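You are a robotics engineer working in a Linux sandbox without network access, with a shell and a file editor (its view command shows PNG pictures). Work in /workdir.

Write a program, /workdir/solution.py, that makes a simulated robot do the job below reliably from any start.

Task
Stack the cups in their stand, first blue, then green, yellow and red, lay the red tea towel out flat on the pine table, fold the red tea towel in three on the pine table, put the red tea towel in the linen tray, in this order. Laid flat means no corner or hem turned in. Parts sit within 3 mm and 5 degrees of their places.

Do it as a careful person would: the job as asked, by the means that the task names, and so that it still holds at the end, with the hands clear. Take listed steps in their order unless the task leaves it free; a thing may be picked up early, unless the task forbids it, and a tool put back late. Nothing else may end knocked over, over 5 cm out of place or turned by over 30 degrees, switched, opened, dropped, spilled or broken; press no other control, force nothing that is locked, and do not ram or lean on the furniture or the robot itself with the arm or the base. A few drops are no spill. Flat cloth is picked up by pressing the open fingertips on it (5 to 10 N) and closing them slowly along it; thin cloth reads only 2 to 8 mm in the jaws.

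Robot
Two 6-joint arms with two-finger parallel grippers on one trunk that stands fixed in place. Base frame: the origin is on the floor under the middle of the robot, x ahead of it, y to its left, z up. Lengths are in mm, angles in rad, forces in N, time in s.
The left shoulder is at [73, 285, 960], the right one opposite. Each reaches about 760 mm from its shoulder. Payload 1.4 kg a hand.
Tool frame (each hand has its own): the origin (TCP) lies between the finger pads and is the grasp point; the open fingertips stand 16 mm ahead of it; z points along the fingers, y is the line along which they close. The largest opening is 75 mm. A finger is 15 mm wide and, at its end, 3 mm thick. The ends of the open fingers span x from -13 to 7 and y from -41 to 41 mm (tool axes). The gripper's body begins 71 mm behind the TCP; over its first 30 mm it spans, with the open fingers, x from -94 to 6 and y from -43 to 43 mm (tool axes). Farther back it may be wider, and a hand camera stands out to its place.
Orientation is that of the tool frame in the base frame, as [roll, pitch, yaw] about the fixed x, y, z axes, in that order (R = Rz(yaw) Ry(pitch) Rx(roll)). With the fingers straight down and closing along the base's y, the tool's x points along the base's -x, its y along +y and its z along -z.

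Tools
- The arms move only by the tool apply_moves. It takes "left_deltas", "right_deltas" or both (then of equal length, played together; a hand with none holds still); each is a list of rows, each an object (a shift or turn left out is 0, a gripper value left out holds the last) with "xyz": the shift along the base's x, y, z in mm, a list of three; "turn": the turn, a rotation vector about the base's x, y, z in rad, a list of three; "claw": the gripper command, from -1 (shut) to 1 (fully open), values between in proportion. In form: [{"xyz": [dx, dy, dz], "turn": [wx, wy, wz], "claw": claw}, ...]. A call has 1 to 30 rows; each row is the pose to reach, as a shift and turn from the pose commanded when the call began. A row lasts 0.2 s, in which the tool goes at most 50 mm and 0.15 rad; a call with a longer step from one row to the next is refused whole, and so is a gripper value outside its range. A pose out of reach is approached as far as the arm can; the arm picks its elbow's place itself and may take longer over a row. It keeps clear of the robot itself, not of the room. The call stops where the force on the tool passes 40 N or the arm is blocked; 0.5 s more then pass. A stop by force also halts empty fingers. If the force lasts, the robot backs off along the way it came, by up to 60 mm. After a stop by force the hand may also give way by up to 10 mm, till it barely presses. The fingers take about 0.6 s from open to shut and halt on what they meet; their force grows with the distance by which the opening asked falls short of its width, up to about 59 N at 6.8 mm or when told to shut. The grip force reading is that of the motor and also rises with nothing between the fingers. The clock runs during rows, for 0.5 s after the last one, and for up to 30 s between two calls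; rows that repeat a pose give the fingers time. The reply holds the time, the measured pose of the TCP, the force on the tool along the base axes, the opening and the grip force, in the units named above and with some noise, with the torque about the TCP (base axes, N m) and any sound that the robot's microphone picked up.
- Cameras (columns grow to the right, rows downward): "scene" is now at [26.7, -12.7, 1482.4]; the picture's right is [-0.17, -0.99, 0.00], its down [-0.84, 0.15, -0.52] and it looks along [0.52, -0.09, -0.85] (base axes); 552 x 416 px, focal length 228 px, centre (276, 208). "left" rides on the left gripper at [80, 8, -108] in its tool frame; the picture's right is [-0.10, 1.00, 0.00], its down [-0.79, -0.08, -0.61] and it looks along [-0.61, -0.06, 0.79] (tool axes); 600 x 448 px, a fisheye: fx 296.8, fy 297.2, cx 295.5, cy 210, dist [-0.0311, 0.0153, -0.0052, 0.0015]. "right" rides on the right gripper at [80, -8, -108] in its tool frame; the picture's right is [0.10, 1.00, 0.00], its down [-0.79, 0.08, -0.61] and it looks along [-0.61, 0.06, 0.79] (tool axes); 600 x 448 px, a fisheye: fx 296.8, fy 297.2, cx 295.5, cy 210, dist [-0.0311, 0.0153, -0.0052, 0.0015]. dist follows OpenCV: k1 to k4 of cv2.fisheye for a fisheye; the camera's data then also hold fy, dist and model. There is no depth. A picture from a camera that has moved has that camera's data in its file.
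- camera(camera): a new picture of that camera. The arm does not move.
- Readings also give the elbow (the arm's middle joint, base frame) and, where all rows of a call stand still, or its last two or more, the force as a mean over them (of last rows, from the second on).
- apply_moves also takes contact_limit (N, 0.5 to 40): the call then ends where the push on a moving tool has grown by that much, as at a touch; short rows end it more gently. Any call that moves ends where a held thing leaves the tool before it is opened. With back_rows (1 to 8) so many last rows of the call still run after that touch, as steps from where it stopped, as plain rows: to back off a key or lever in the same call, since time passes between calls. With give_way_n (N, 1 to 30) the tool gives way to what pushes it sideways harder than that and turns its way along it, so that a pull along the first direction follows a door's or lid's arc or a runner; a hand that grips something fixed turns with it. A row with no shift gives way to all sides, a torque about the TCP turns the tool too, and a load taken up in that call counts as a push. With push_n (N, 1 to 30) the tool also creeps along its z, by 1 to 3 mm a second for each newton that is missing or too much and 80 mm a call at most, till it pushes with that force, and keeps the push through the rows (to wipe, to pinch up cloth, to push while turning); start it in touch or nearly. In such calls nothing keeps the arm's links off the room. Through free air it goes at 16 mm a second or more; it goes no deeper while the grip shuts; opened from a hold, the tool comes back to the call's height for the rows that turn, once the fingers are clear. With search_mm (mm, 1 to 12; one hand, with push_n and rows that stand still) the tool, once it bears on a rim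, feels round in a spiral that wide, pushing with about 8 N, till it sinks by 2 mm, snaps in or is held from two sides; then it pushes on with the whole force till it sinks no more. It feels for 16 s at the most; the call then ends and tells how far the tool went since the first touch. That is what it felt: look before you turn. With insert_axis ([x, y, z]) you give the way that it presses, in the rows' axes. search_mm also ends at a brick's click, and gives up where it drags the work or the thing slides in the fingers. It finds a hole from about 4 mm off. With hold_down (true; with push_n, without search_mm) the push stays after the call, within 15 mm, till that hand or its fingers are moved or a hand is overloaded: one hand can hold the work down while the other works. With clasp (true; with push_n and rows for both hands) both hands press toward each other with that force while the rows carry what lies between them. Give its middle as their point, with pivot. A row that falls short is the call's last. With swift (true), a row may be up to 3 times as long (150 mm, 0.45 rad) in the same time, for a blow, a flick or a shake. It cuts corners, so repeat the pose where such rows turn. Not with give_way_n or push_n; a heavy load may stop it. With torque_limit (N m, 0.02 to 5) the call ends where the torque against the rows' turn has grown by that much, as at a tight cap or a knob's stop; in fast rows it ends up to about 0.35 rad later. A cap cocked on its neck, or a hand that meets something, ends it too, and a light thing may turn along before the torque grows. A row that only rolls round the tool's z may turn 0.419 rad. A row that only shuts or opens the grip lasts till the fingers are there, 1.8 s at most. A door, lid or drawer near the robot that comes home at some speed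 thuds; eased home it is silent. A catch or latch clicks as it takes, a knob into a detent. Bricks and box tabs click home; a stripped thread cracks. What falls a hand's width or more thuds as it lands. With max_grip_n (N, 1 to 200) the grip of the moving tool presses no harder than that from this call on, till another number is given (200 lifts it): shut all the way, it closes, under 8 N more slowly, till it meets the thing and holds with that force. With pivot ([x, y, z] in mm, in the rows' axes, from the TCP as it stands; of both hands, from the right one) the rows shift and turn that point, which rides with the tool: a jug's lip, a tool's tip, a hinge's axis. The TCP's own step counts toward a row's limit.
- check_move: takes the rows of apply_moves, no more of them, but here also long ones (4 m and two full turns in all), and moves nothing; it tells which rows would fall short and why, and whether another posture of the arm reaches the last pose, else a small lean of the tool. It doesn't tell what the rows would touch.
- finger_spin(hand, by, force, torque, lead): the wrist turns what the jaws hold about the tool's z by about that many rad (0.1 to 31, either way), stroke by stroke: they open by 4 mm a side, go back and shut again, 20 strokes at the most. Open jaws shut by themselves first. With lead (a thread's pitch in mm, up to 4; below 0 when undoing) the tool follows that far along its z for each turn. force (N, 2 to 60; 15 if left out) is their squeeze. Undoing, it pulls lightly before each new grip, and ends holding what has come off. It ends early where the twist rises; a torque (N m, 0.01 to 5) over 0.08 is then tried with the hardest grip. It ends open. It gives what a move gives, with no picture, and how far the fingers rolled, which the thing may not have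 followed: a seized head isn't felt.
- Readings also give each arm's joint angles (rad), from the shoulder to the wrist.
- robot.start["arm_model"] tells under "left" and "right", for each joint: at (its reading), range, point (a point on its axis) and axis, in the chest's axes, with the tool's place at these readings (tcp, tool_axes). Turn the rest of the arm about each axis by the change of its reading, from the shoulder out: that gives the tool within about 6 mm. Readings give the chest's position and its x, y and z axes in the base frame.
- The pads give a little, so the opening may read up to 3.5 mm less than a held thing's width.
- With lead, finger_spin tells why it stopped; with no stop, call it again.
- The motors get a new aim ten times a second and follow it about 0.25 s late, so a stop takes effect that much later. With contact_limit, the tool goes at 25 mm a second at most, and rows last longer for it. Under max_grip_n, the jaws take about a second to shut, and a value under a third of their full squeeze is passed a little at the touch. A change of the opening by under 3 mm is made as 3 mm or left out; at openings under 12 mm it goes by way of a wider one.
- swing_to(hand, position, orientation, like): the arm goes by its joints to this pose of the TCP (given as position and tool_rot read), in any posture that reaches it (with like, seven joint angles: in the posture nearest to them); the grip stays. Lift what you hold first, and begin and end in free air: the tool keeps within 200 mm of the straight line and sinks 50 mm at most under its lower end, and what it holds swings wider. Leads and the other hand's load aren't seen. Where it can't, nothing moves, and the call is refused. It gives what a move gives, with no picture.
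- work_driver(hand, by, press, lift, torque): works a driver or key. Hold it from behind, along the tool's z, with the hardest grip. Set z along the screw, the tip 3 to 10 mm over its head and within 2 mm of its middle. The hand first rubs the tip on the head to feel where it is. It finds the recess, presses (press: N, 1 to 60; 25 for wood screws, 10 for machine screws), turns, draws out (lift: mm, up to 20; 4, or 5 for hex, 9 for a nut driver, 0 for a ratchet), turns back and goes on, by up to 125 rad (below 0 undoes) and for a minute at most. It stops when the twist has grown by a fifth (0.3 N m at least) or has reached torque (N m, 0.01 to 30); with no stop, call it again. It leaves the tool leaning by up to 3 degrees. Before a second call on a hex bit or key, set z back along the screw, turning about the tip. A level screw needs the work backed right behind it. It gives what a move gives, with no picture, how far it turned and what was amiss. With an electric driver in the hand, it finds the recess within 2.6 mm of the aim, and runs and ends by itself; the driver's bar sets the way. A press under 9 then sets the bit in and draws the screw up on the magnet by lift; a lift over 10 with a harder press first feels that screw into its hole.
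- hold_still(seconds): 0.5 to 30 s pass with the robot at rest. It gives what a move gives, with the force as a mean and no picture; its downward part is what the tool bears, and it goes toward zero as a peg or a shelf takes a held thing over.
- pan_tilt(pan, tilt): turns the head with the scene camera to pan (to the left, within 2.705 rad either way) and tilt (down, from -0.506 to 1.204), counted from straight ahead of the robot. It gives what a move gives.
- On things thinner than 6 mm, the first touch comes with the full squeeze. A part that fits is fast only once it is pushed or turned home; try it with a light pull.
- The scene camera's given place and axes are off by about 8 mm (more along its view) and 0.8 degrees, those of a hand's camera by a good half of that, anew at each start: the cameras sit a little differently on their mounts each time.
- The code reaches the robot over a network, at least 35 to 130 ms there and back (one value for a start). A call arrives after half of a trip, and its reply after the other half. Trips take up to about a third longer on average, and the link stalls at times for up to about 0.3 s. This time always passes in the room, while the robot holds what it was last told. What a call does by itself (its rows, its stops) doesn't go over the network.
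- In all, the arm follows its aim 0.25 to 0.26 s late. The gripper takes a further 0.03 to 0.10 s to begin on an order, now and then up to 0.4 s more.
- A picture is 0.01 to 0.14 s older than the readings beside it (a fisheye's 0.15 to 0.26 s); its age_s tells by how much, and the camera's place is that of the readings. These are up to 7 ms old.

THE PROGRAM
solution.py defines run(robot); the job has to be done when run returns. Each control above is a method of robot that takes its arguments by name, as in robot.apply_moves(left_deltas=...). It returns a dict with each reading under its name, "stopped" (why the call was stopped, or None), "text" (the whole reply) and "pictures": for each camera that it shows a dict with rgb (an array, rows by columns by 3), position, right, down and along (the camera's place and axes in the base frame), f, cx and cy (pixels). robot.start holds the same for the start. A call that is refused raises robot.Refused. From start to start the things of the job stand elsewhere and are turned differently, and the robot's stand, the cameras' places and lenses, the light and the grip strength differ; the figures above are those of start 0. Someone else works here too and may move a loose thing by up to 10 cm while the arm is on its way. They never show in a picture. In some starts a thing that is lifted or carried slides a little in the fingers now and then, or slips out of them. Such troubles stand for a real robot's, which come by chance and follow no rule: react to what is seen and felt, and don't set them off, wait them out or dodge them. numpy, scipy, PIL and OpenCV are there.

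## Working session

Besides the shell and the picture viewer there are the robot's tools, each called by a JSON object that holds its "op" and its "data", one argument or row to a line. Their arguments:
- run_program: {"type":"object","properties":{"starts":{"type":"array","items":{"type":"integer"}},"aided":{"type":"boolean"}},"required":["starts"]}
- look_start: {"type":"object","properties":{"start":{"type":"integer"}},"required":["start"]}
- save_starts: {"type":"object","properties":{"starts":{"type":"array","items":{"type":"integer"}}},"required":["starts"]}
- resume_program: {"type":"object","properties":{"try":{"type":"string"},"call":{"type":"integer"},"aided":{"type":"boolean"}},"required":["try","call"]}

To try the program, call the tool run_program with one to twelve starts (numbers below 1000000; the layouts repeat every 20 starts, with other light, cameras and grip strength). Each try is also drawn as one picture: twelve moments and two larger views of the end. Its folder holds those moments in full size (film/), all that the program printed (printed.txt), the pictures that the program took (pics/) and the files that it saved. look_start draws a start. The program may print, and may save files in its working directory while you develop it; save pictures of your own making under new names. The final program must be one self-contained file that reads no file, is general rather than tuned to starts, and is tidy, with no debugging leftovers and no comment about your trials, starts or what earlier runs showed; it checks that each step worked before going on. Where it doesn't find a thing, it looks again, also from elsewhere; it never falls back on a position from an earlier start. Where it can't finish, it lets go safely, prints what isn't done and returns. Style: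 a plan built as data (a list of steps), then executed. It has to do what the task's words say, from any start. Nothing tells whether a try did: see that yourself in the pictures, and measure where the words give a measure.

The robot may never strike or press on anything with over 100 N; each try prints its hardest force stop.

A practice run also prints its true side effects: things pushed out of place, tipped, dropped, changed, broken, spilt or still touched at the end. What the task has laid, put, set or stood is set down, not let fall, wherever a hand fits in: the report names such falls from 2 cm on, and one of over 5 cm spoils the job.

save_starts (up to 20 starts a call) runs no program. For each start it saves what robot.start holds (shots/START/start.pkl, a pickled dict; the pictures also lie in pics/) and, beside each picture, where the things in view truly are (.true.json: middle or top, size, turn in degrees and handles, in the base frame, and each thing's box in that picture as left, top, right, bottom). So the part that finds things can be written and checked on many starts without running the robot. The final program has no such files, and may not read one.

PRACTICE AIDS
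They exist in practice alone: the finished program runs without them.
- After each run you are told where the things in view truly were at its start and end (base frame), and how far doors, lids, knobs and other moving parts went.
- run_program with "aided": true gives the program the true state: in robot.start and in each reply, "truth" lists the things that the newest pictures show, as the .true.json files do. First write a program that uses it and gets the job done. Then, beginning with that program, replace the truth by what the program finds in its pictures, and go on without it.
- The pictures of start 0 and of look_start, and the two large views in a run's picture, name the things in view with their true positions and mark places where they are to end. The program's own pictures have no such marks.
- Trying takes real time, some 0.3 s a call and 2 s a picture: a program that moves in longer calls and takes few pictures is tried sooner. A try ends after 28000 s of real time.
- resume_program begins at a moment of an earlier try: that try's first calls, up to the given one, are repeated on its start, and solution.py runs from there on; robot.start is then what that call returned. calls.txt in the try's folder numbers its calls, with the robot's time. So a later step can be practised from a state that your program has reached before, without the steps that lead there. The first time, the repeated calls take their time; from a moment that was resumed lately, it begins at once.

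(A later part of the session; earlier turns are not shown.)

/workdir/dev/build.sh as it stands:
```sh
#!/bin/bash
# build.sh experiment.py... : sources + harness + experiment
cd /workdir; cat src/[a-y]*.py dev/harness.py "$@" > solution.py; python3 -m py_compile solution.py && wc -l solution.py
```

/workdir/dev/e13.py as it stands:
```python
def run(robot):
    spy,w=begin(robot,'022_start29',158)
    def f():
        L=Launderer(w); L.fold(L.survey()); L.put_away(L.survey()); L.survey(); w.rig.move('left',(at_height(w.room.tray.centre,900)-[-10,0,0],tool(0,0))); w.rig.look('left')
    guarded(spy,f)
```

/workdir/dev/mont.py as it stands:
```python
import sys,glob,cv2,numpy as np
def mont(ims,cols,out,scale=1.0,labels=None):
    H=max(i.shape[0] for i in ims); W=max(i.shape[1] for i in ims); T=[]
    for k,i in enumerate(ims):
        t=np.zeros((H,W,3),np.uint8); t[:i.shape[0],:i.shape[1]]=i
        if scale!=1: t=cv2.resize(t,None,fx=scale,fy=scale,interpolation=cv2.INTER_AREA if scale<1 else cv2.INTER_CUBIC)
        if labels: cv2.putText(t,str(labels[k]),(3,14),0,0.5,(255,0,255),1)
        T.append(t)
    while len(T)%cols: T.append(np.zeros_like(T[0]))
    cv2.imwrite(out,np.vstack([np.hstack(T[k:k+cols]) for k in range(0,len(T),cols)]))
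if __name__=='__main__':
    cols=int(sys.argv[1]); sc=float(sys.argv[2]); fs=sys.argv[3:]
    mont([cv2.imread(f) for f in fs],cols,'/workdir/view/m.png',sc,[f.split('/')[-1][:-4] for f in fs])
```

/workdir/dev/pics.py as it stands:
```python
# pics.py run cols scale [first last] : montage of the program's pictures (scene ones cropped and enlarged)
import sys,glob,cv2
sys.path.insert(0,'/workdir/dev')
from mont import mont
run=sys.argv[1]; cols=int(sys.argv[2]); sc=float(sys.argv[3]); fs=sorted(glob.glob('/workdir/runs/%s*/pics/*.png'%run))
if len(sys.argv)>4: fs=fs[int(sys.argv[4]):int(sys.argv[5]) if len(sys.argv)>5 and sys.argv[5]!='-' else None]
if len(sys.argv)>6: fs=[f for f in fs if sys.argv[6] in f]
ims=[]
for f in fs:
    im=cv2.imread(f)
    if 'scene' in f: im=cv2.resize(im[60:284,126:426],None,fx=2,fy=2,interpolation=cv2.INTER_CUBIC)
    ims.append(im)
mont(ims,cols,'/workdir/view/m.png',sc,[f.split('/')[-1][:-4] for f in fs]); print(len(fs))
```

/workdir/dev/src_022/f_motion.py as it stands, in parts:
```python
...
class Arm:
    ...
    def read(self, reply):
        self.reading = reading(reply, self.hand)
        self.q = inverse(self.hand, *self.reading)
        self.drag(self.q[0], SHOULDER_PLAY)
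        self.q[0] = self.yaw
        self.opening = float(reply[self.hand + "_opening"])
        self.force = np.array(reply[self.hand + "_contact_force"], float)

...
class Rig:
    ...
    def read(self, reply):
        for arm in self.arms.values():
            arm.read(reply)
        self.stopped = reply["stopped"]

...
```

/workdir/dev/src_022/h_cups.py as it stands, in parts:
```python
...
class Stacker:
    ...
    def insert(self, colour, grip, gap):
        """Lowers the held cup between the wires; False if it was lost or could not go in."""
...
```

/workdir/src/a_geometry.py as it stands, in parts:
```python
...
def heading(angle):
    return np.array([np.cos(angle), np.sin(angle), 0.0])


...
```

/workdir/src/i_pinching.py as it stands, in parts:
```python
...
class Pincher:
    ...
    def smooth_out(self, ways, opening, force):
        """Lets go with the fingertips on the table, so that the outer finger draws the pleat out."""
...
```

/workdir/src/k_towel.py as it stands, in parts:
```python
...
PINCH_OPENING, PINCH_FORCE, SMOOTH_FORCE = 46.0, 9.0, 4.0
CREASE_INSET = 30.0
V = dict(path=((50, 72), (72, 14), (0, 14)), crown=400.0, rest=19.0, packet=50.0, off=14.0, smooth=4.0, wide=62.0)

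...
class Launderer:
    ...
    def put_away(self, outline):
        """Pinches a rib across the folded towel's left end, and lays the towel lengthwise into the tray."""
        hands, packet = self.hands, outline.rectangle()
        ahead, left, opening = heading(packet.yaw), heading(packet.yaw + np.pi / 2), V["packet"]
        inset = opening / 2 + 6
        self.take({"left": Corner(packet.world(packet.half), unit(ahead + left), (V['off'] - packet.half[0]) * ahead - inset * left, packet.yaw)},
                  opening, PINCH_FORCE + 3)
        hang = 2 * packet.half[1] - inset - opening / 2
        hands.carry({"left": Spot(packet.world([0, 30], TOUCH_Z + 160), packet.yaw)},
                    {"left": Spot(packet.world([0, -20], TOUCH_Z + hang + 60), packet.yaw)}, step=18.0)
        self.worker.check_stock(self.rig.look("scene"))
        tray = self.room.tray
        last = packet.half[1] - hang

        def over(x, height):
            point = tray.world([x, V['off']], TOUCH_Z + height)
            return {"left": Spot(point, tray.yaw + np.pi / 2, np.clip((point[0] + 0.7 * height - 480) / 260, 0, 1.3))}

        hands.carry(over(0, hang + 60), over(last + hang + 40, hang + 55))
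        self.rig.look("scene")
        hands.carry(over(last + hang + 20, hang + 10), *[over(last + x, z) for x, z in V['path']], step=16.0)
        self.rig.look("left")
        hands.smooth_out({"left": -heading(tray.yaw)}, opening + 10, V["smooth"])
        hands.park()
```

View /workdir/view/m.png

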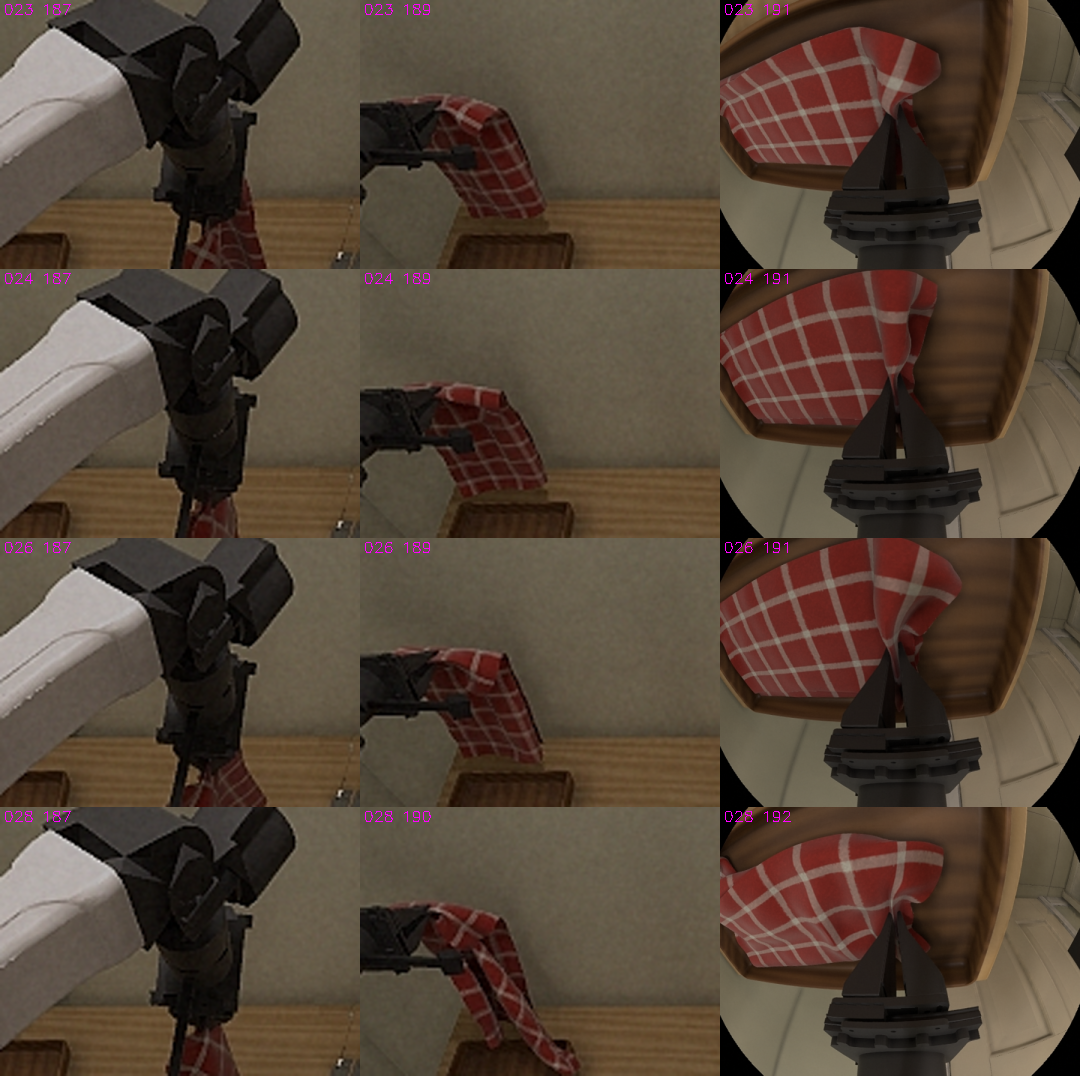

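```bash
cd /workdir; python3 - <<'E'
p='src/k_towel.py'; s=open(p).read()
s=s.replace("path=((50, 72), (72, 14), (0, 14))","path=((56, 72), (88, 14), (2, 10))").replace("packet=50.0","packet=75.0")
s=s.replace('hands.smooth_out({"left": -heading(tray.yaw)}, opening + 10, V["smooth"])','hands.smooth_out({"left": -1.3 * heading(tray.yaw)}, opening, 3.0)')
s=s.replace("last = packet.half[1] - hang\n","last = packet.half[1] - hang + 10\n").replace("opening, PINCH_FORCE + 3)","opening, PINCH_FORCE + 5)")
open(p,'w').write(s)
E
dev/build.sh dev/e13.py
```

```text
2256 solution.py
```

{"op": "resume_program", "data": {
  "try": "022_start29",
  "call": 158,
  "aided": true
}}

```text
start 29: the program ran to its end; ended at 478 s after 41 calls; force stops 0; side effects: none; picture: runs/030_start29/film.png
truly, at the start (base frame, mm): wire cup stand middle [539.0, -207.0, 815.0], turned -79.0 degrees; stacking cup middle [617.0, -365.0, 763.0], turned -149.0 degrees; stacking cup middle [279.0, -212.0, 763.0], turned -41.0 degrees; stacking cup middle [371.0, -215.0, 766.0], turned 134.0 degrees; stacking cup middle [294.0, -393.0, 771.0], turned 155.0 degrees; red tea towel middle [443.0, -34.0, 761.0], its own corners [[472.0, 60.0, 741.0], [373.0, -61.0, 742.0], [386.0, -118.0, 759.0], [523.0, -18.0, 741.0]], 21% lying open; pine table top [465.0, 30.0, 740.0], turned -90.0 degrees; linen tray top [430.0, 395.0, 746.0], turned -90.0 degrees; draining board middle [344.0, -333.0, 744.0], turned -84.0 degrees; linen tray middle [430.0, 395.0, 757.0], turned -90.0 degrees
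truly, at the end (base frame, mm): wire cup stand middle [539.0, -207.0, 815.0], turned -79.0 degrees; stacking cup middle [617.0, -365.0, 763.0], turned -149.0 degrees; stacking cup middle [279.0, -212.0, 763.0], turned -41.0 degrees; stacking cup middle [371.0, -215.0, 766.0], turned 134.0 degrees; stacking cup middle [294.0, -393.0, 771.0], turned 155.0 degrees; red tea towel middle [420.0, 404.0, 750.0], its own corners [[276.0, 329.0, 748.0], [284.0, 477.0, 749.0], [572.0, 488.0, 755.0], [553.0, 329.0, 765.0]], 35% lying open; pine table top [465.0, 30.0, 740.0], turned -90.0 degrees; linen tray top [430.0, 395.0, 746.0], turned -90.0 degrees; linen tray middle [430.0, 395.0, 757.0], turned -90.0 degrees; draining board middle [344.0, -333.0, 744.0], turned -84.0 degrees
truly, parts that move: door lever turns from 0 (shut) to 40 (open) degrees: -0 at the start, -0 to -0 on the way, -0 at the end
```

```bash
cd /workdir; tail -7 runs/030_start29/trace.txt | cut -c1-260;  python3 dev/pics.py 030_start29 3 0.8 -3
```

```text
180 436s sharpen left [491.5 201.7 742. ] [-2.  -9.4  0. ]
183 441s pressed pos [419.6 151.4 760. ] err [-2.4  0.2 -2. ] rot [0.3 0.5 0.1] F [-3.3  1.  15.1] open 74.8
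184 446s pinched pos [418.2 154.7 760.5] err [-3.8  3.5 -1.5] rot [1.2 1.  0. ] F [ 1.5 -1.6 14.3] open 8.1
185 448s PINCH left 75.0 14.0 False roll -20 lean 1 elbow 1.58 4.1
193 468s smooth pos [373.3 416.  769.5] err [4.7 1.1 1.5] rot [ 0.4 -1.2 -0.1] F [ 0.  -1.5  5.4] open 3.9
194 469s smoothed pos [329.7 417.9 771.4] err [9.9 2.9 3.4] rot [ 0.7 -1.9  0.5] F [3.1 0.2 5.7] open 74.8
197 474s SURVEY 0.37 [316.4 173. ] 113.62 82.2 lane 88.0 TRUE 0.35 top 768 [[276,329,748],[284,477,749],[572,488,755],[553,329,765]] sides [148 288 160 278]
3
```

View /workdir/view/m.png

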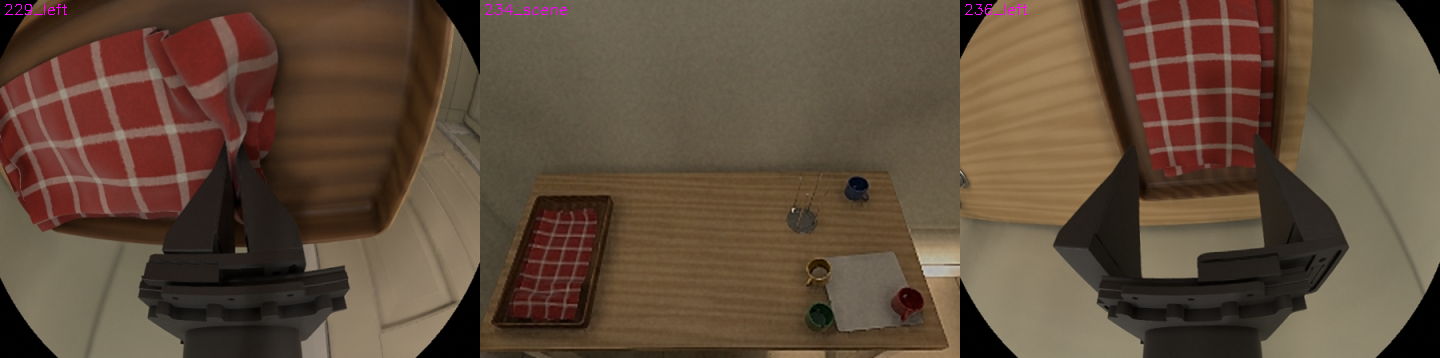

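```bash
cd /workdir; ls runs | tr '\n' ' '; for r in runs/012_start6 runs/012_start8; do echo == $r; cat $r/printed.txt | cut -c1-210 | head -70; done
```

```text
002_start2 003_start2 004_start9 005_start12 005_start4 005_start7 006_start3 006_start5 009_start2 009_start3 009_start5 010_start2 010_start4 010_start7 011_start5 011_start9 012_start0 012_start1 012_start10 012_start3 012_start4 012_start6 012_start7 012_start8 013_start12 014_start12 015_start12 015_start13 015_start15 016_start13 017_start13 018_start12 018_start14 018_start15 018_start3 018_start9 019_start1 019_start12 019_start15 019_start3 019_start8 019_start9 020_start1 020_start12 020_start15 020_start3 020_start8 020_start9 021_start15 022_start1 022_start12 022_start28 022_start29 022_start3 022_start35 022_start52 022_start54 022_start56 022_start63 022_start65 022_start75 023_start29 024_start29 025_start29 026_start29 027_start29 028_start29 029_start29 030_start29 == runs/012_start6
26 blue [ 511.3 -450.2  743.3] y-26 t3.8 m0.97
26 green [ 477.7 -187.5  740.4] y-96 t2.1 m1.00
26 yellow [ 355.1 -253.1  740.4] y12 t1.7 m1.00
26 red [ 319.6 -457.1  747.4] y-48 t1.0 m1.00
26 stand [ 654.5 -269.8  738.2] y66 t0.0 m0.94 80.0 28208
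26 stack blue 1 ['green']
28 see green [ 477.7 -187.5  740.4] y-96 t2.1 m1.00 [ 476.9 -190.   745.1] y-96 t2.6 m0.83
31 grip 52.7
33 down True 52.7 [ 2.3  0.2 24.8]
36 see green [ 527.5 -107.4  740. ] y-158 t0.0 m0.00 [ 536.  -104.1  739.5] y-158 t4.6 m0.31
47 found red [ 318.7 -456.5  747.3] y-48 t1.3 m0.99
47 found yellow [ 354.  -253.7  738.6] y12 t2.5 m1.00
47 found blue [ 511.5 -451.8  742. ] y-34 t4.3 m0.78
47 found green [ 530.5 -108.2  739.8] y32 t1.5 m1.00
47 stack blue 1 []
49 see blue [ 511.5 -451.8  742. ] y-34 t4.3 m0.78 [ 503.8 -450.2  750.3] y-35 t13.8 m0.94
52 grip 73.6
52 down False 73.6 [-35.3  -1.5   9.1]
65 found red [ 319.5 -456.2  747.2] y-48 t1.3 m0.99
65 found yellow [ 355.3 -251.6  738.8] y14 t1.2 m0.99
65 found blue [ 570.2 -456.9  741. ] y-158 t1.9 m1.00
65 found green [ 528.1 -106.   739.5] y36 t2.1 m1.00
65 stack blue 1 []
67 see blue [ 570.2 -456.9  741. ] y-158 t1.9 m1.00 [ 570.8 -456.8  740.7] y-158 t1.1 m1.00
69 see blue [ 571.2 -456.7  740.7] y-158 t0.0 m1.00 [ 574.9 -455.8  740.6] y-158 t1.3 m0.97
72 pinch 4.9 [44.7  0.5 28.6]
75 held [46.8  0.2 28.7] [ 0.1 -1.9 -0. ] 1
75 both  [ 652.6 -267.1  901. ] y157 t0.8 m0.93 [ 652.6 -267.1  901. ] y157 t0.8 m0.93 [ 654.5 -269.8  738.2] y66 t0.0 m0.94 [ 658.1 -271.9  740. ] y154 t0.0 m0.54
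75 miss [ 7. -2. -2.] 0.81
77 held [47.3 -0.2 29.1] [ 0.3 -2.2 -0. ] 1
77 both  [ 656.  -272.9  899.1] y154 t0.4 m0.93 [ 656.  -272.9  899.1] y154 t0.4 m0.93 [ 658.1 -271.9  740. ] y64 t0.0 m0.00 [ 658.2 -274.6  740. ] y153 t0.0 m0.49
77 miss [ 2.7 -0.5 -3.9] 0.39
79 held [47.3  0.1 29.1] [ 0.2 -2.5 -0. ] 1
79 both  [ 658.4 -274.5  903. ] y153 t0.5 m0.93 [ 658.4 -274.5  903. ] y153 t0.5 m0.93 [ 658.2 -274.6  740. ] y63 t0.0 m0.00 [ 658.8 -272.8  740. ] y153 t0.0 m0.46
79 miss [-0.4  1.7 -0. ] 0.47
83 above [ 0.8  0.4 -1.1]
84 seated [-2.  -0.3  3.4] [-2.7  0.8  3.7]
85 seated [-3.3 -1.3  3.5] [-3.3 -0.8  2.2]
86 seated [-3.4 -1.9  3.4] [-1.1 -0.6  2.7]
90 see blue [ 662.7 -272.7  746. ] y153 t0.0 m0.00 [ 663.5 -271.4  747.8] y153 t0.7 m0.71
91 stack green 1 []
93 see green [ 528.1 -106.   739.5] y36 t2.1 m1.00 [ 526.7 -108.6  745.8] y36 t2.1 m0.92
95 grip 52.6
97 down True 52.6 [2.5 1.4 5.3]
100 see green [ 547.5 -107.5  740. ] y177 t0.0 m0.00 [ 546.8 -103.   748.1] y177 t1.5 m0.78
100 stack green 1 []
102 see green [ 546.4 -103.4  748.1] y177 t0.0 m0.78 [ 546.5 -102.3  743.7] y177 t0.8 m0.97
104 see green [ 546.8 -102.4  743.7] y177 t0.0 m0.97 [ 549.2 -102.   742.5] y177 t0.7 m0.73
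107 pinch 0.0 [44.   0.6 29.7]
120 found green [ 549.1 -103.9  739.9] y36 t2.0 m1.00
120 found red [ 319.1 -456.   747.5] y-48 t1.4 m0.99
120 found yellow [ 355.7 -252.7  739.3] y12 t2.3 m1.00
120 stack green 1 []
122 see green [ 549.1 -103.9  739.9] y36 t2.0 m1.00 [ 549.2 -104.3  746.6] y36 t1.8 m0.89
125 grip 53.2
127 down True 52.8 [ 3.   0.9 22.9]
130 see green [ 547.5 -107.5  740. ] y177 t0.0 m0.00 [ 553.1 -105.9  744.8] y177 t2.8 m0.68
130 stack green 1 []
132 see green [ 553.8 -106.8  744.8] y177 t0.0 m0.68 [ 552.  -102.6  743.4] y177 t0.9 m0.96
134 see green [ 552.3 -102.8  743.4] y177 t0.0 m0.96 [ 555.5 -103.8  742.8] y177 t0.6 m0.70
137 pinch 0.0 [45.6  0.  27.3]
150 found green [ 552.5 -102.6  740. ] y128 t1.9 m1.00
150 found red [ 319.5 -455.9  747.5] y-48 t1.1 m0.99
150 found yellow [ 356.  -252.1  739.1] y12 t2.0 m0.99
150 stack green 1 []
152 see green [ 552.5 -102.6  740. ] y128 t1.9 m1.00 [ 566.5 -100.4  743.8] y128 t2.3 m0.53
163 found green [ 553.3 -104.1  740.2] y128 t1.9 m0.98
163 found red [ 319.  -456.4  747.5] y-48 t1.1 m0.99
163 found yellow [ 356.  -252.8  738.6] y12 t2.2 m0.99
163 stack green 1 []
== runs/012_start8
26 blue [ 524.6 -508.7  743.5] y-36 t1.2 m1.00
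26 green [ 361.5 -243.5  740.5] y92 t1.8 m1.00
26 yellow [ 420.5 -434.5  742.7] y162 t0.7 m1.00
26 red [ 391.5 -549.9  744.8] y76 t1.1 m1.00
26 stand [ 550.1 -329.2  739.2] y0 t0.0 m0.96 80.0 25840
26 stack blue 2 []
28 see blue [ 524.6 -508.7  743.5] y-36 t1.2 m1.00 [ 514.6 -502.6  750.1] y-36 t2.0 m0.88
31 grip 67.0
31 down False 67.0 [206.3  28.   10.1]
44 found blue [ 526.7 -509.8  743.5] y-44 t1.4 m1.00
44 found yellow [ 418.  -434.3  742.1] y160 t1.0 m1.00
44 found green [ 360.5 -245.   739.7] y92 t2.3 m0.99
44 found red [ 389.5 -549.3  744.9] y76 t1.2 m0.99
44 stack blue 2 []
46 see blue [ 526.7 -509.8  743.5] y-44 t1.4 m1.00 [ 519.9 -503.9  750.3] y-44 t2.0 m0.86
49 grip 53.3
52 down True 52.6 [-0.1 -1.2  7.8]
55 see blue [ 305.6 -547.6  740. ] y110 t0.0 m0.00 [ 302.9 -550.   743.4] y110 t1.2 m0.87
55 stack blue 2 []
57 see blue [ 302.8 -550.5  743.4] y110 t0.0 m0.87 [ 304.3 -549.5  742.3] y110 t1.1 m1.00
59 see blue [ 304.6 -549.7  742.3] y110 t0.0 m1.00 [ 305.6 -553.7  740.8] y110 t1.8 m0.83
63 pinch 0.0 [44.  -2.9 29.6]
76 found blue [ 305.1 -555.5  741.3] y-72 t1.9 m1.00
76 found yellow [ 417.9 -435.1  742.3] y160 t1.0 m0.99
76 found green [ 361.9 -244.7  739.4] y92 t1.2 m0.99
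76 found red [ 388.9 -548.9  745.3] y76 t0.8 m0.99
76 stack blue 2 []
78 see blue [ 305.1 -555.5  741.3] y-72 t1.9 m1.00 [ 305.  -553.7  743. ] y-72 t1.8 m0.99
80 grip 52.8
82 down True 52.8 [ 1.3 -0.8  2.9]
85 see blue [ 305.6 -547.6  740. ] y-175 t0.0 m0.00 [ 306.1 -548.8  744.3] y-175 t0.8 m0.93
85 stack blue 2 []
88 see blue [ 306.2 -549.1  744.3] y-175 t0.0 m0.93 [ 303.5 -552.4  741.6] y-175 t1.7 m1.00
90 see blue [ 304.2 -552.4  741.6] y-175 t0.0 m1.00 [ 308.  -553.5  740.9] y-175 t1.1 m0.94
92 pinch 5.0 [45.5 -1.4 29.1]
95 held [47.4  0.1 31.2] [ 0.2  0.6 -0. ] 1
95 both  [ 547.6 -327.1  892.7] y180 t2.3 m0.94 [ 547.6 -327.1  892.7] y180 t2.3 m0.94 [ 550.1 -329.2  739.2] y0 t0.0 m0.96 [ 551.3 -330.   740. ] y178 t0.0 m0.55
95 miss [  3.8  -2.8 -10.3] 2.35
97 held [48.1  0.  31.7] [0.3 0.  0. ] 1
97 both  [ 549.3 -329.9  900.2] y179 t0.3 m0.94 [ 549.3 -329.9  900.2] y179 t0.3 m0.94 [ 551.3 -330.   740. ] y-2 t0.0 m0.00 [ 552.6 -330.3  740. ] y178 t0.0 m0.53
97 miss [ 3.3 -0.3 -2.8] 0.3
99 held [48.2  0.1 32.2] [ 0.5 -0.2  0. ] 1
99 both  [ 550.2 -331.6  900.8] y178 t0.1 m0.94 [ 550.2 -331.6  900.8] y178 t0.1 m0.94 [ 552.6 -330.3  740. ] y-2 t0.0 m0.00 [ 553.3 -329.3  740. ] y178 t0.0 m0.53
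99 miss [ 3.   2.4 -2.2] 0.13
102 above [-0.6 -0.4 -0.4]
103 seated [-3.4  0.5  1.2] [-1.5  0.4  0.5]
104 seated [-3.8 -0.2  0.9] [-0.8  0.6  0.7]
105 seated [-3.6  0.2  1. ] [ 1.5 -0.3  1.4]
109 see blue [ 556.8 -329.9  746. ] y178 t0.0 m0.00 [ 554.7 -331.1  745.3] y178 t1.3 m0.93
110 stack green 2 []
112 see green [ 361.9 -244.7  739.4] y92 t1.2 m0.99 [ 362.  -242.7  742. ] y92 t0.6 m0.79
115 grip 53.0
118 down True 53.0 [-0.2 -0.3  3.4]
121 see green [326.4 -67.6 740. ] y-114 t0.0 m0.00 [334.1 -67.3 742.2] y-114 t3.5 m0.81
121 stack green 2 []
123 see green [332.7 -67.  742.2] y-114 t0.0 m0.81 [333.  -68.9 740.8] y-114 t1.3 m0.99
125 see green [333.4 -68.5 740.8] y-114 t0.0 m0.99 [334.2 -63.7 739.1] y-114 t1.8 m0.94
128 pinch 4.8 [44.6  1.  29.6]
131 held [46.1 -0.2 30.5] [ 0.1 -1.   0. ] 1
131 both  [ 551.  -328.9  898.2] y178 t0.3 m0.94 [ 551.  -328.9  898.2] y178 t0.3 m0.94 [ 553.3 -329.3  740. ] y-2 t0.0 m0.00 [ 551.8 -329.4  740. ] y178 t0.0 m0.45
131 miss [ 5.2 -0.5 -4.8] 0.34
133 held [46.7 -0.5 30.8] [ 0.2 -1.8 -0. ] 1
133 both  [ 552.4 -330.1  896.1] y178 t0.4 m0.94 [ 552.4 -330.1  896.1] y178 t0.4 m0.94 [ 556.1 -329.6  740. ] y-2 t0.0 m0.00 [ 553.7 -329.2  740. ] y178 t0.0 m0.44
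133 miss [ 3.7  0.9 -6.9] 0.42
135 held [47.9 -0.5 31.3] [-0.  -2.4  0. ] 1
135 both  [ 559.4 -331.1  905.2] y178 t1.2 m0.97 [ 559.4 -331.1  905.2] y178 t1.2 m0.97 [ 556.1 -329.3  740. ] y-2 t0.0 m0.00 [ 554.1 -328.5  740. ] y178 t0.0 m0.40
135 miss [-3.3  2.4  2.2] 1.19
138 above [-0.9  0.7  0.4]
139 seated [-1.4 -0.1  0.5] [-0.9 -0.5  1.9]
140 seated [-1.8  0.   0.4] [-1.7  0.9  0.9]
```

```bash
cd /workdir; for r in runs/012_start6 runs/012_start8; do echo == $r; cat $r/printed.txt | cut -c1-200 | tail -n +71 | sed 's/both  \[[^]]*\] y[-0-9]* t[0-9.]* m[0-9.]* /both /' ; done
```

```text
== runs/012_start6
165 see green [ 553.3 -104.1  740.2] y128 t1.9 m0.98 [ 553.9 -103.3  747. ] y128 t1.8 m0.91
168 grip 52.9
170 down True 52.6 [3.2 2.1 6.1]
173 see green [ 547.5 -107.5  740. ] y177 t0.0 m0.00 [ 551.4 -106.9  747.7] y177 t1.6 m0.93
173 stack green 1 []
175 see green [ 551.7 -106.4  747.7] y177 t0.0 m0.93 [ 550.1 -104.2  743.5] y177 t0.7 m0.95
177 see green [ 550.3 -104.4  743.5] y177 t0.0 m0.95 [ 552.9 -105.8  742.7] y177 t1.0 m0.84
179 pinch 5.0 [43.9 -0.9 29.7]
182 held [45.8  0.6 30.8] [ 0.1 -1.1 -0. ] 1
182 both [ 661.4 -273.2  902.4] y153 t0.9 m0.94 [ 658.8 -272.8  740. ] y63 t0.0 m0.00 [ 662. -271.  740.] y153 t0.0 m0.49
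182 miss [ 0.3  2.2 -0.6] 0.93
183 above [ 0.2  0.1 -0.6]
184 seated [-0.3  0.7  2.7] [-2.7 -0.1  2.4]
187 see green [ 662.5 -272.1  785. ] y153 t0.0 m0.00 [ 662.1 -272.7  785.9] y153 t0.5 m0.14
188 stack yellow 1 []
190 see yellow [ 356.  -252.8  738.6] y12 t2.2 m0.99 [ 354.9 -254.4  743.5] y12 t2.1 m0.93
192 grip 53.0
194 down True 53.0 [1.1 0.4 2.6]
197 see yellow [ 387.3 -167.   740. ] y-133 t0.0 m0.00 [ 387.1 -167.9  745.3] y-133 t1.0 m0.96
197 stack yellow 1 []
199 see yellow [ 387.5 -168.   745.2] y-133 t0.0 m0.96 [ 390.7 -171.1  740.8] y-133 t1.4 m0.98
201 see yellow [ 391.1 -170.7  740.8] y-133 t0.0 m0.98 [ 392.2 -170.   740.4] y-133 t1.0 m0.97
203 pinch 5.0 [46.  -0.8 27.9]
206 held [46.8  0.4 28.9] [ 0.2 -1.  -0. ] 1
206 both [ 662.8 -269.3  902.8] y153 t0.9 m0.94 [ 662.6 -271.4  740. ] y63 t0.0 m0.00 [ 658.4 -260.4  740. ] y153 t0.0 m0.23
206 miss [ 0.8  5.9 -0.2] 0.89
208 held [47.1  0.1 29.4] [ 0.5 -1.6 -0. ] 1
208 both [ 663.4 -265.   896.4] y153 t0.5 m0.93 [ 666.2 -264.4  740. ] y63 t0.0 m0.00 [ 666.4 -263.1  740. ] y153 t0.0 m0.27
208 miss [ 2.2  3.1 -6.6] 0.45
210 held [46.7  0.6 29.5] [ 0.6 -1.8 -0. ] 1
210 both [ 668.  -261.8  906.6] y153 t0.5 m0.94 [ 666.8 -263.3  740. ] y63 t0.0 m0.00 [ 665.6 -263.8  740. ] y153 t0.0 m0.21
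210 miss [-0.4 -2.9  3.6] 0.52
215 above [-6.8 -4.7 10.7]
216 seated [-11.8  -6.1  20.1] [-2.2 -0.5  8.6]
217 seated [-11.9  -6.2  19.9] [-0.7 -0.8  9.1]
218 seated [-12.   -6.3  19.9] [-1.3 -1.  10.1]
222 see yellow [ 679.8 -264.1  824. ] y153 t0.0 m0.00 [ 679.1 -264.   822.4] y153 t0.2 m0.06
223 stack red 1 []
225 see red [ 319.  -456.4  747.5] y-48 t1.1 m0.99 [ 315.3 -459.1  747.9] y-48 t2.0 m0.59
228 grip 0.2
228 down False 0.2 [-84.4  35.  -20.9]
241 found red [491.4  49.4 742.3] y124 t6.2 m0.78
241 stack red 1 []
FAIL no way to take the red cup
== runs/012_start8
141 seated [-1.8  0.   0.4] [-2.6  0.4  1. ]
145 see green [ 558.1 -328.6  785. ] y178 t0.0 m0.00 [ 567.1 -328.8  783. ] y178 t0.7 m0.89
146 stack yellow 2 []
148 see yellow [ 417.9 -435.1  742.3] y160 t1.0 m0.99 [ 419.2 -432.6  747. ] y160 t0.9 m0.99
150 see yellow [ 419.5 -432.6  747. ] y160 t0.0 m0.99 [ 417.9 -433.8  746.8] y160 t1.1 m0.90
153 pinch 5.0 [43.6  0.8 30.2]
156 held [46.5 -0.6 32.1] [ 0.1 -1.1  0. ] 1
156 both [ 556.  -327.9  897.1] y179 t0.4 m0.94 [ 556.1 -328.6  740. ] y-2 t0.0 m0.00 [ 552.  -328.9  740. ] y178 t0.0 m0.39
156 miss [ 0.1 -1.  -5.9] 0.41
158 above [ 0.1  0.2 -1.3]
159 seated [-1.9 -0.1  0.9] [-1.4  0.5  2.3]
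160 seated [-1.7 -0.   0.6] [-0.9  0.4  2.4]
161 seated [-1.8  0.1  0.9] [-4.7 -0.1  0.5]
165 see yellow [ 557.9 -328.9  824. ] y178 t0.0 m0.00 [ 557.9 -330.2  824.4] y178 t0.7 m0.12
166 stack red 2 []
168 see red [ 388.9 -548.9  745.3] y76 t0.8 m0.99 [ 385.5 -544.9  748.7] y76 t1.3 m1.00
170 see red [ 385.9 -545.2  748.6] y76 t0.0 m1.00 [ 387.1 -543.7  749.9] y76 t1.1 m0.97
174 pinch 4.8 [44.9 -4.2 31.7]
178 held [46.6  0.  34.7] [0.  0.4 0. ] 1
178 both [ 551.3 -328.5  891.1] y178 t2.1 m0.94 [ 556.1 -329.   740. ] y-2 t0.0 m0.00 [ 562.4 -337.3  740. ] y178 t0.0 m0.21
178 miss [  6.2  -8.5 -11.9] 2.07
180 held [47.2  0.2 35.5] [-0.  -0.8 -0. ] 1
180 both [ 557.8 -338.5  906.3] y178 t1.6 m0.94 [ 557.2 -337.2  740. ] y-2 t0.0 m0.00 [ 556.  -337.2  740. ] y178 t0.0 m0.21
180 miss [-1.9  1.3  3.3] 1.55
184 above [ 1.4  0.9 -1.9]
185 seated [-0.5  0.5 -2. ] [-0.8 -0.4  0.4]
188 see red [ 556.5 -337.7  863. ] y178 t0.0 m0.00 [ 556.5 -337.7  863. ] y178 t0.0 m0.00
```

```bash
cd /workdir; for r in runs/011_start5 runs/011_start9 runs/012_start{0,1,10,3,4,7}; do echo == $r $(tail -1 $r/calls.txt | cut -c1-40); grep -E "stack|grip|down|pinch|FAIL" $r/printed.txt | cut -c1-60 | tr '\n' ';' | sed 's/  */ /g'; echo; done
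```

```text
== runs/011_start5 161 252.4 s apply_moves
26 stack blue 2 ['red'];30 grip 53.3;32 down 53.3 [-0.1 0.6 7.8];35 stack blue 2 [];40 grip 52.5;43 down 52.5 [0.2 1.2 9.4];46 stack blue 2 [];53 pinch 4.8 [45.5 -0.9 27.7];67 stack green 2 [];72 grip 52.9;74 down 52.9 [2.8 0.6 7.5];77 stack green 2 [];83 pinch 5.2 [43.9 -0.8 28.4];97 stack yellow 2 [];102 grip 52.5;104 down 52.5 [-0.8 -0.4 6.9];107 stack yellow 2 [];114 pinch 5.2 [45.1 -1.1 30.4];128 stack red 2 [];133 grip 53.3;135 down 53.3 [ 3.6 -0.7 8.9];138 stack red 2 [];146 pinch 5.2 [46.1 2.7 28.6];
== runs/011_start9 140 217.8 s apply_moves
26 stack blue 2 ['green', 'yellow'];30 grip 53.3;32 down 53.3 [ 0.3 -0.6 6.2];35 stack blue 2 ['yellow'];40 grip 53.3;42 down 53.3 [0.5 0.2 5.2];45 stack blue 2 [];52 pinch 5.0 [45.3 -0.7 28.5];66 stack green 2 [];73 pinch 5.0 [45.9 -0.8 28.6];87 stack yellow 2 [];94 pinch 5.0 [44.5 0.7 30.3];108 stack red 2 [];113 grip 53.3;115 down 53.3 [1. 0.2 5.1];118 stack red 2 [];125 pinch 5.0 [45. 0.1 29.7];
== runs/012_start0 190 334.6 s apply_moves
26 stack blue 1 ['yellow'];31 grip 8.6;31 down False 8.6 [-42.7 -31.8 -4.9];44 stack blue 1 ['yellow'];49 grip 52.8;51 down True 52.6 [-2.3 -1.5 1.4];66 stack blue 1 [];71 grip 52.8;74 down True 52.3 [-2.2 -0.5 18.5];77 stack blue 1 [];84 pinch 4.8 [45.1 0.8 28.6];103 stack green 1 [];108 grip 53.0;110 down True 53.0 [ 4.7 -3.1 2. ];113 stack green 1 [];120 pinch 4.8 [45. -1.5 28.9];139 stack yellow 1 [];147 pinch 4.8 [49. -2.1 25.2];164 stack red 1 [];171 pinch 4.8 [45.6 -1.1 28. ];
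== runs/012_start1 145 250.1 s apply_moves
26 stack blue 2 [];30 grip 52.8;32 down True 52.8 [-3.8 2.3 2.7];35 stack blue 2 [];42 pinch 5.1 [44.3 -1.1 29.6];57 stack green 2 [];61 grip 53.0;63 down True 53.0 [ 1.9 -1. 3.8];66 stack green 2 [];73 pinch 4.8 [45.6 0.1 28.1];85 stack yellow 2 [];90 grip 52.6;92 down True 52.6 [-0.6 0.5 4.4];95 stack yellow 2 [];102 pinch 5.1 [44.2 -0.3 28.9];114 stack red 2 [];119 grip 53.2;121 down True 53.2 [ 0.1 -0.1 3.7];124 stack red 2 [];130 pinch 5.1 [44.7 0.8 28.4];
== runs/012_start10 166 295.3 s apply_moves
26 stack blue 2 [];31 grip 52.8;34 down True 52.8 [ 2.8 -1. 6.2];37 stack blue 2 [];44 pinch 5.0 [46. -1.1 27.9];56 stack green 2 [];60 grip 52.5;62 down True 52.5 [ 0.3 0.9 -1.7];65 stack green 2 [];71 pinch 0.0 [46.2 -0.1 28.5];84 stack green 2 [];90 pinch 5.0 [44.7 0.2 28.5];110 stack yellow 2 [];116 pinch 5.0 [44.9 0.5 28.9];135 stack red 2 [];139 grip 52.6;141 down True 52.6 [ 2. -0. 4.9];144 stack red 2 [];150 pinch 5.0 [43.9 0.4 30.1];
== runs/012_start3 169 264.3 s apply_moves
26 stack blue 2 ['yellow'];31 grip 52.8;33 down True 52.8 [-1.3 -0.1 -2.1];36 stack blue 2 [];41 grip 52.1;43 down True 52.1 [-1.1 0.6 2.5];46 stack blue 2 [];52 pinch 4.9 [44.6 0.4 29.9];72 stack green 2 [];76 grip 53.2;79 down True 53.2 [0.1 0.2 4.9];82 stack green 2 [];90 pinch 4.9 [44.5 0.1 30. ];105 stack yellow 2 [];113 pinch 4.9 [44.9 0.4 28.9];130 stack red 2 [];135 grip 53.5;137 down True 53.5 [-0.1 -0.1 -1.8];140 stack red 2 [];148 pinch 4.9 [44.8 1.7 29.2];
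== runs/012_start4 232 406.8 s apply_moves
26 stack blue 1 ['green', 'yellow'];31 grip 52.8;33 down True 52.8 [-0.4 -0.2 4.1];36 stack blue 1 ['yellow'];40 grip 53.1;43 down True 52.8 [-1.4 0.2 17.4];46 stack blue 1 [];50 grip 53.1;52 down True 53.1 [1.3 0.6 5.8];55 stack blue 1 [];62 pinch 4.8 [45.1 0.6 28.3];80 stack green 1 [];95 stack green 1 [];100 grip 52.8;102 down True 52.8 [-0.8 -2. 4.4];105 stack green 1 [];112 pinch 0.0 [45.7 -1.3 28.6];125 stack green 1 [];129 grip 53.1;131 down True 53.1 [-3. 0.5 4.9];134 stack green 1 [];141 pinch 5.1 [44.4 0.3 29.4];161 stack yellow 1 [];169 pinch 5.1 [45.8 -0.8 28. ];184 stack red 1 [];197 stack red 1 [];201 grip 53.1;204 down True 52.5 [ 0.3 -0. 3. ];207 stack red 1 [];213 pinch 5.1 [44.5 1.1 29.1];
== runs/012_start7 157 285.1 s apply_moves
26 stack blue 2 [];30 grip 52.9;32 down True 52.9 [ 2.1 -1.1 2. ];35 stack blue 2 [];41 pinch 4.8 [43.7 1.2 28.3];55 stack green 2 [];59 grip 52.9;61 down True 52.9 [-1.2 0.4 5.7];64 stack green 2 [];70 pinch 4.8 [45.3 -1.4 28.4];85 stack yellow 2 [];89 grip 53.3;92 down True 53.3 [-1.1 -0.2 4.3];95 stack yellow 2 [];100 grip 53.3;102 down True 53.3 [ 0.1 -0.2 5.9];105 stack yellow 2 [];111 pinch 4.8 [44.3 -0.3 27.4];123 stack red 2 [];128 grip 52.9;130 down True 52.9 [1.4 0.4 3.8];133 stack red 2 [];139 pinch 4.8 [44.8 0.2 30.3];
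```

```bash
cd /workdir; ls runs/012_start6 | head -8; cat dev/load.py; python3 - <<'E'
import pickle,numpy as np
for run in ('012_start6','012_start8','012_start0','012_start4'):
    log=pickle.load(open('runs/%s/log.pkl'%run,'rb'))
    print(run,len(log),[ (t['name'],t.get('colour')) for t in log[0][2].get('truth',[])][:3])
    if 'truth' in log[0][2]: print(log[0][2]['truth'][:2])
    for i,e in enumerate(log):
        if e[2].get('stopped'): print('  ',i,e[2]['stopped'][:200])
E
```

```text
cal2.pkl
calls.txt
film
film.png
log.pkl
pics
printed.txt
solution.py
import glob,sys
sys.path.insert(0,'/workdir/dev')
for _f in sorted(glob.glob('/workdir/src/*.py')): exec(compile(open(_f).read(),_f,'exec'))
import pickle,json,time
from mont import mont
np.set_printoptions(precision=2,suppress=True,linewidth=200)
def read_pose(r,h): return np.array(r[h+'_position'],float),Rotation.from_euler('xyz',r[h+'_tool_rot']).as_matrix()
def dots(im,px,col=(255,255,0),s=1,o=(0,0),r=1):
    for u in (np.asarray(px).reshape(-1,2)-o+.5)*s-.5:
        if np.all(np.abs(u)<5000): cv2.circle(im,tuple(np.round(u*8).astype(int)),int(r*8),col,-1,cv2.LINE_AA,3)
def crop(v,c,w,s):
    x,y=np.clip(np.round(c),0,[599,447]).astype(int); im=cv2.copyMakeBorder(v.rgb[...,::-1],w,w+60,w,w+60,0)[y:y+2*w,x:x+2*w]
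    return cv2.resize(im,None,fx=s,fy=s,interpolation=cv2.INTER_CUBIC),(x-w,y-w)
def load_views(run):
    """all pictures of a logged run as uncalibrated Views (with .truth, .idx)"""
    log=pickle.load(open('/workdir/runs/%s/log.pkl'%run,'rb')); last=log[0][2]; V=[]
    for i,(n,kw,r) in enumerate(log):
        if i==0: cal=Calibration(); arms={h:Arm(h,r,cal) for h in HANDS}
        if 'left_position' in r:
            for h in HANDS:
                a=arms[h]
                for row in kw.get(h+'_deltas',[]): a.drag(inverse(h,a.aim[0]+row['xyz'],rot(row['turn'])@a.aim[1])[0],JOINT_FRICTION[0])
                if kw.get(h+'_deltas'): a.aim=(a.aim[0]+row['xyz'],rot(row['turn'])@a.aim[1])
                a.read(r)
                if n=='swing_to' and kw['hand']==h: a.aim=a.reading
            last=r
        for name,p in r.get('pictures',{}).items():
            v=View(name,p,arms.get(name))
            v.truth=r.get('truth'); v.idx=i; v.last=last; V.append(v)
    return log,V
def truth_of(V,name):
    for v in V:
        t=[t for t in v.truth or [] if name in t['name']]
        if t: return t
def cal_views(run):
    log,V=load_views(run); cal=Calibration(); c,t=pickle.load(open('/workdir/runs/%s/cal2.pkl'%run,'rb')); cal.__dict__.update(c)
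    for v in V: cal.finish(v)
    return log,{v.idx:v for v in V},cal,Slab(**t)
012_start6 242 []
012_start8 191 []
012_start0 191 []
   55 stopped in row 18 (right hand): the arm was blocked; the commanded pose is now the measured one
012_start4 233 []
   154 stopped in row 2 (right hand): the arm was blocked; the commanded pose is now the measured one
```

```bash
cd /workdir; ls runs/012_start6/*.jpg | wc -l; ls runs/012_start10/*.jpg | head -12 | tr '\n' ' '; ls runs/012_start4/*.jpg | tr '\n' ' ' | sed 's#runs/012_start4/##g'; python3 - <<'E'
import sys,glob,cv2
sys.path.insert(0,'dev')
from mont import mont
L=[(6,28),(6,36),(6,49),(6,102),(6,104),(6,122),(6,134),(6,225),(8,28),(8,59),(0,28),(0,29)]
ims=[];lab=[]
for s,n in L:
    f=glob.glob('runs/012_start%d/t%03d_*.jpg'%(s,n))
    if f: ims.append(cv2.imread(f[0])); lab.append('%d %d'%(s,n))
mont(ims,4,'view/m.png',0.55,lab)
E
```

```text
33
runs/012_start10/t028_see.jpg runs/012_start10/t037_see.jpg runs/012_start10/t040_see.jpg runs/012_start10/t042_see.jpg runs/012_start10/t047_both.jpg runs/012_start10/t055_see.jpg runs/012_start10/t058_see.jpg runs/012_start10/t065_see.jpg runs/012_start10/t067_see.jpg runs/012_start10/t069_see.jpg runs/012_start10/t086_see.jpg runs/012_start10/t088_see.jpg t028_see.jpg t036_see.jpg t038_see.jpg t046_see.jpg t048_see.jpg t055_see.jpg t057_see.jpg t059_see.jpg t065_both.jpg t067_both.jpg t069_both.jpg t079_see.jpg t082_see.jpg t084_see.jpg t097_see.jpg t105_see.jpg t107_see.jpg t109_see.jpg t127_see.jpg t134_see.jpg t136_see.jpg t138_see.jpg t144_both.jpg t146_both.jpg t148_both.jpg t160_see.jpg t163_see.jpg t165_see.jpg t172_both.jpg t183_see.jpg t186_see.jpg t199_see.jpg t207_see.jpg t209_see.jpg t211_see.jpg t216_both.jpg t218_both.jpg t220_both.jpg t230_see.jpg 
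```

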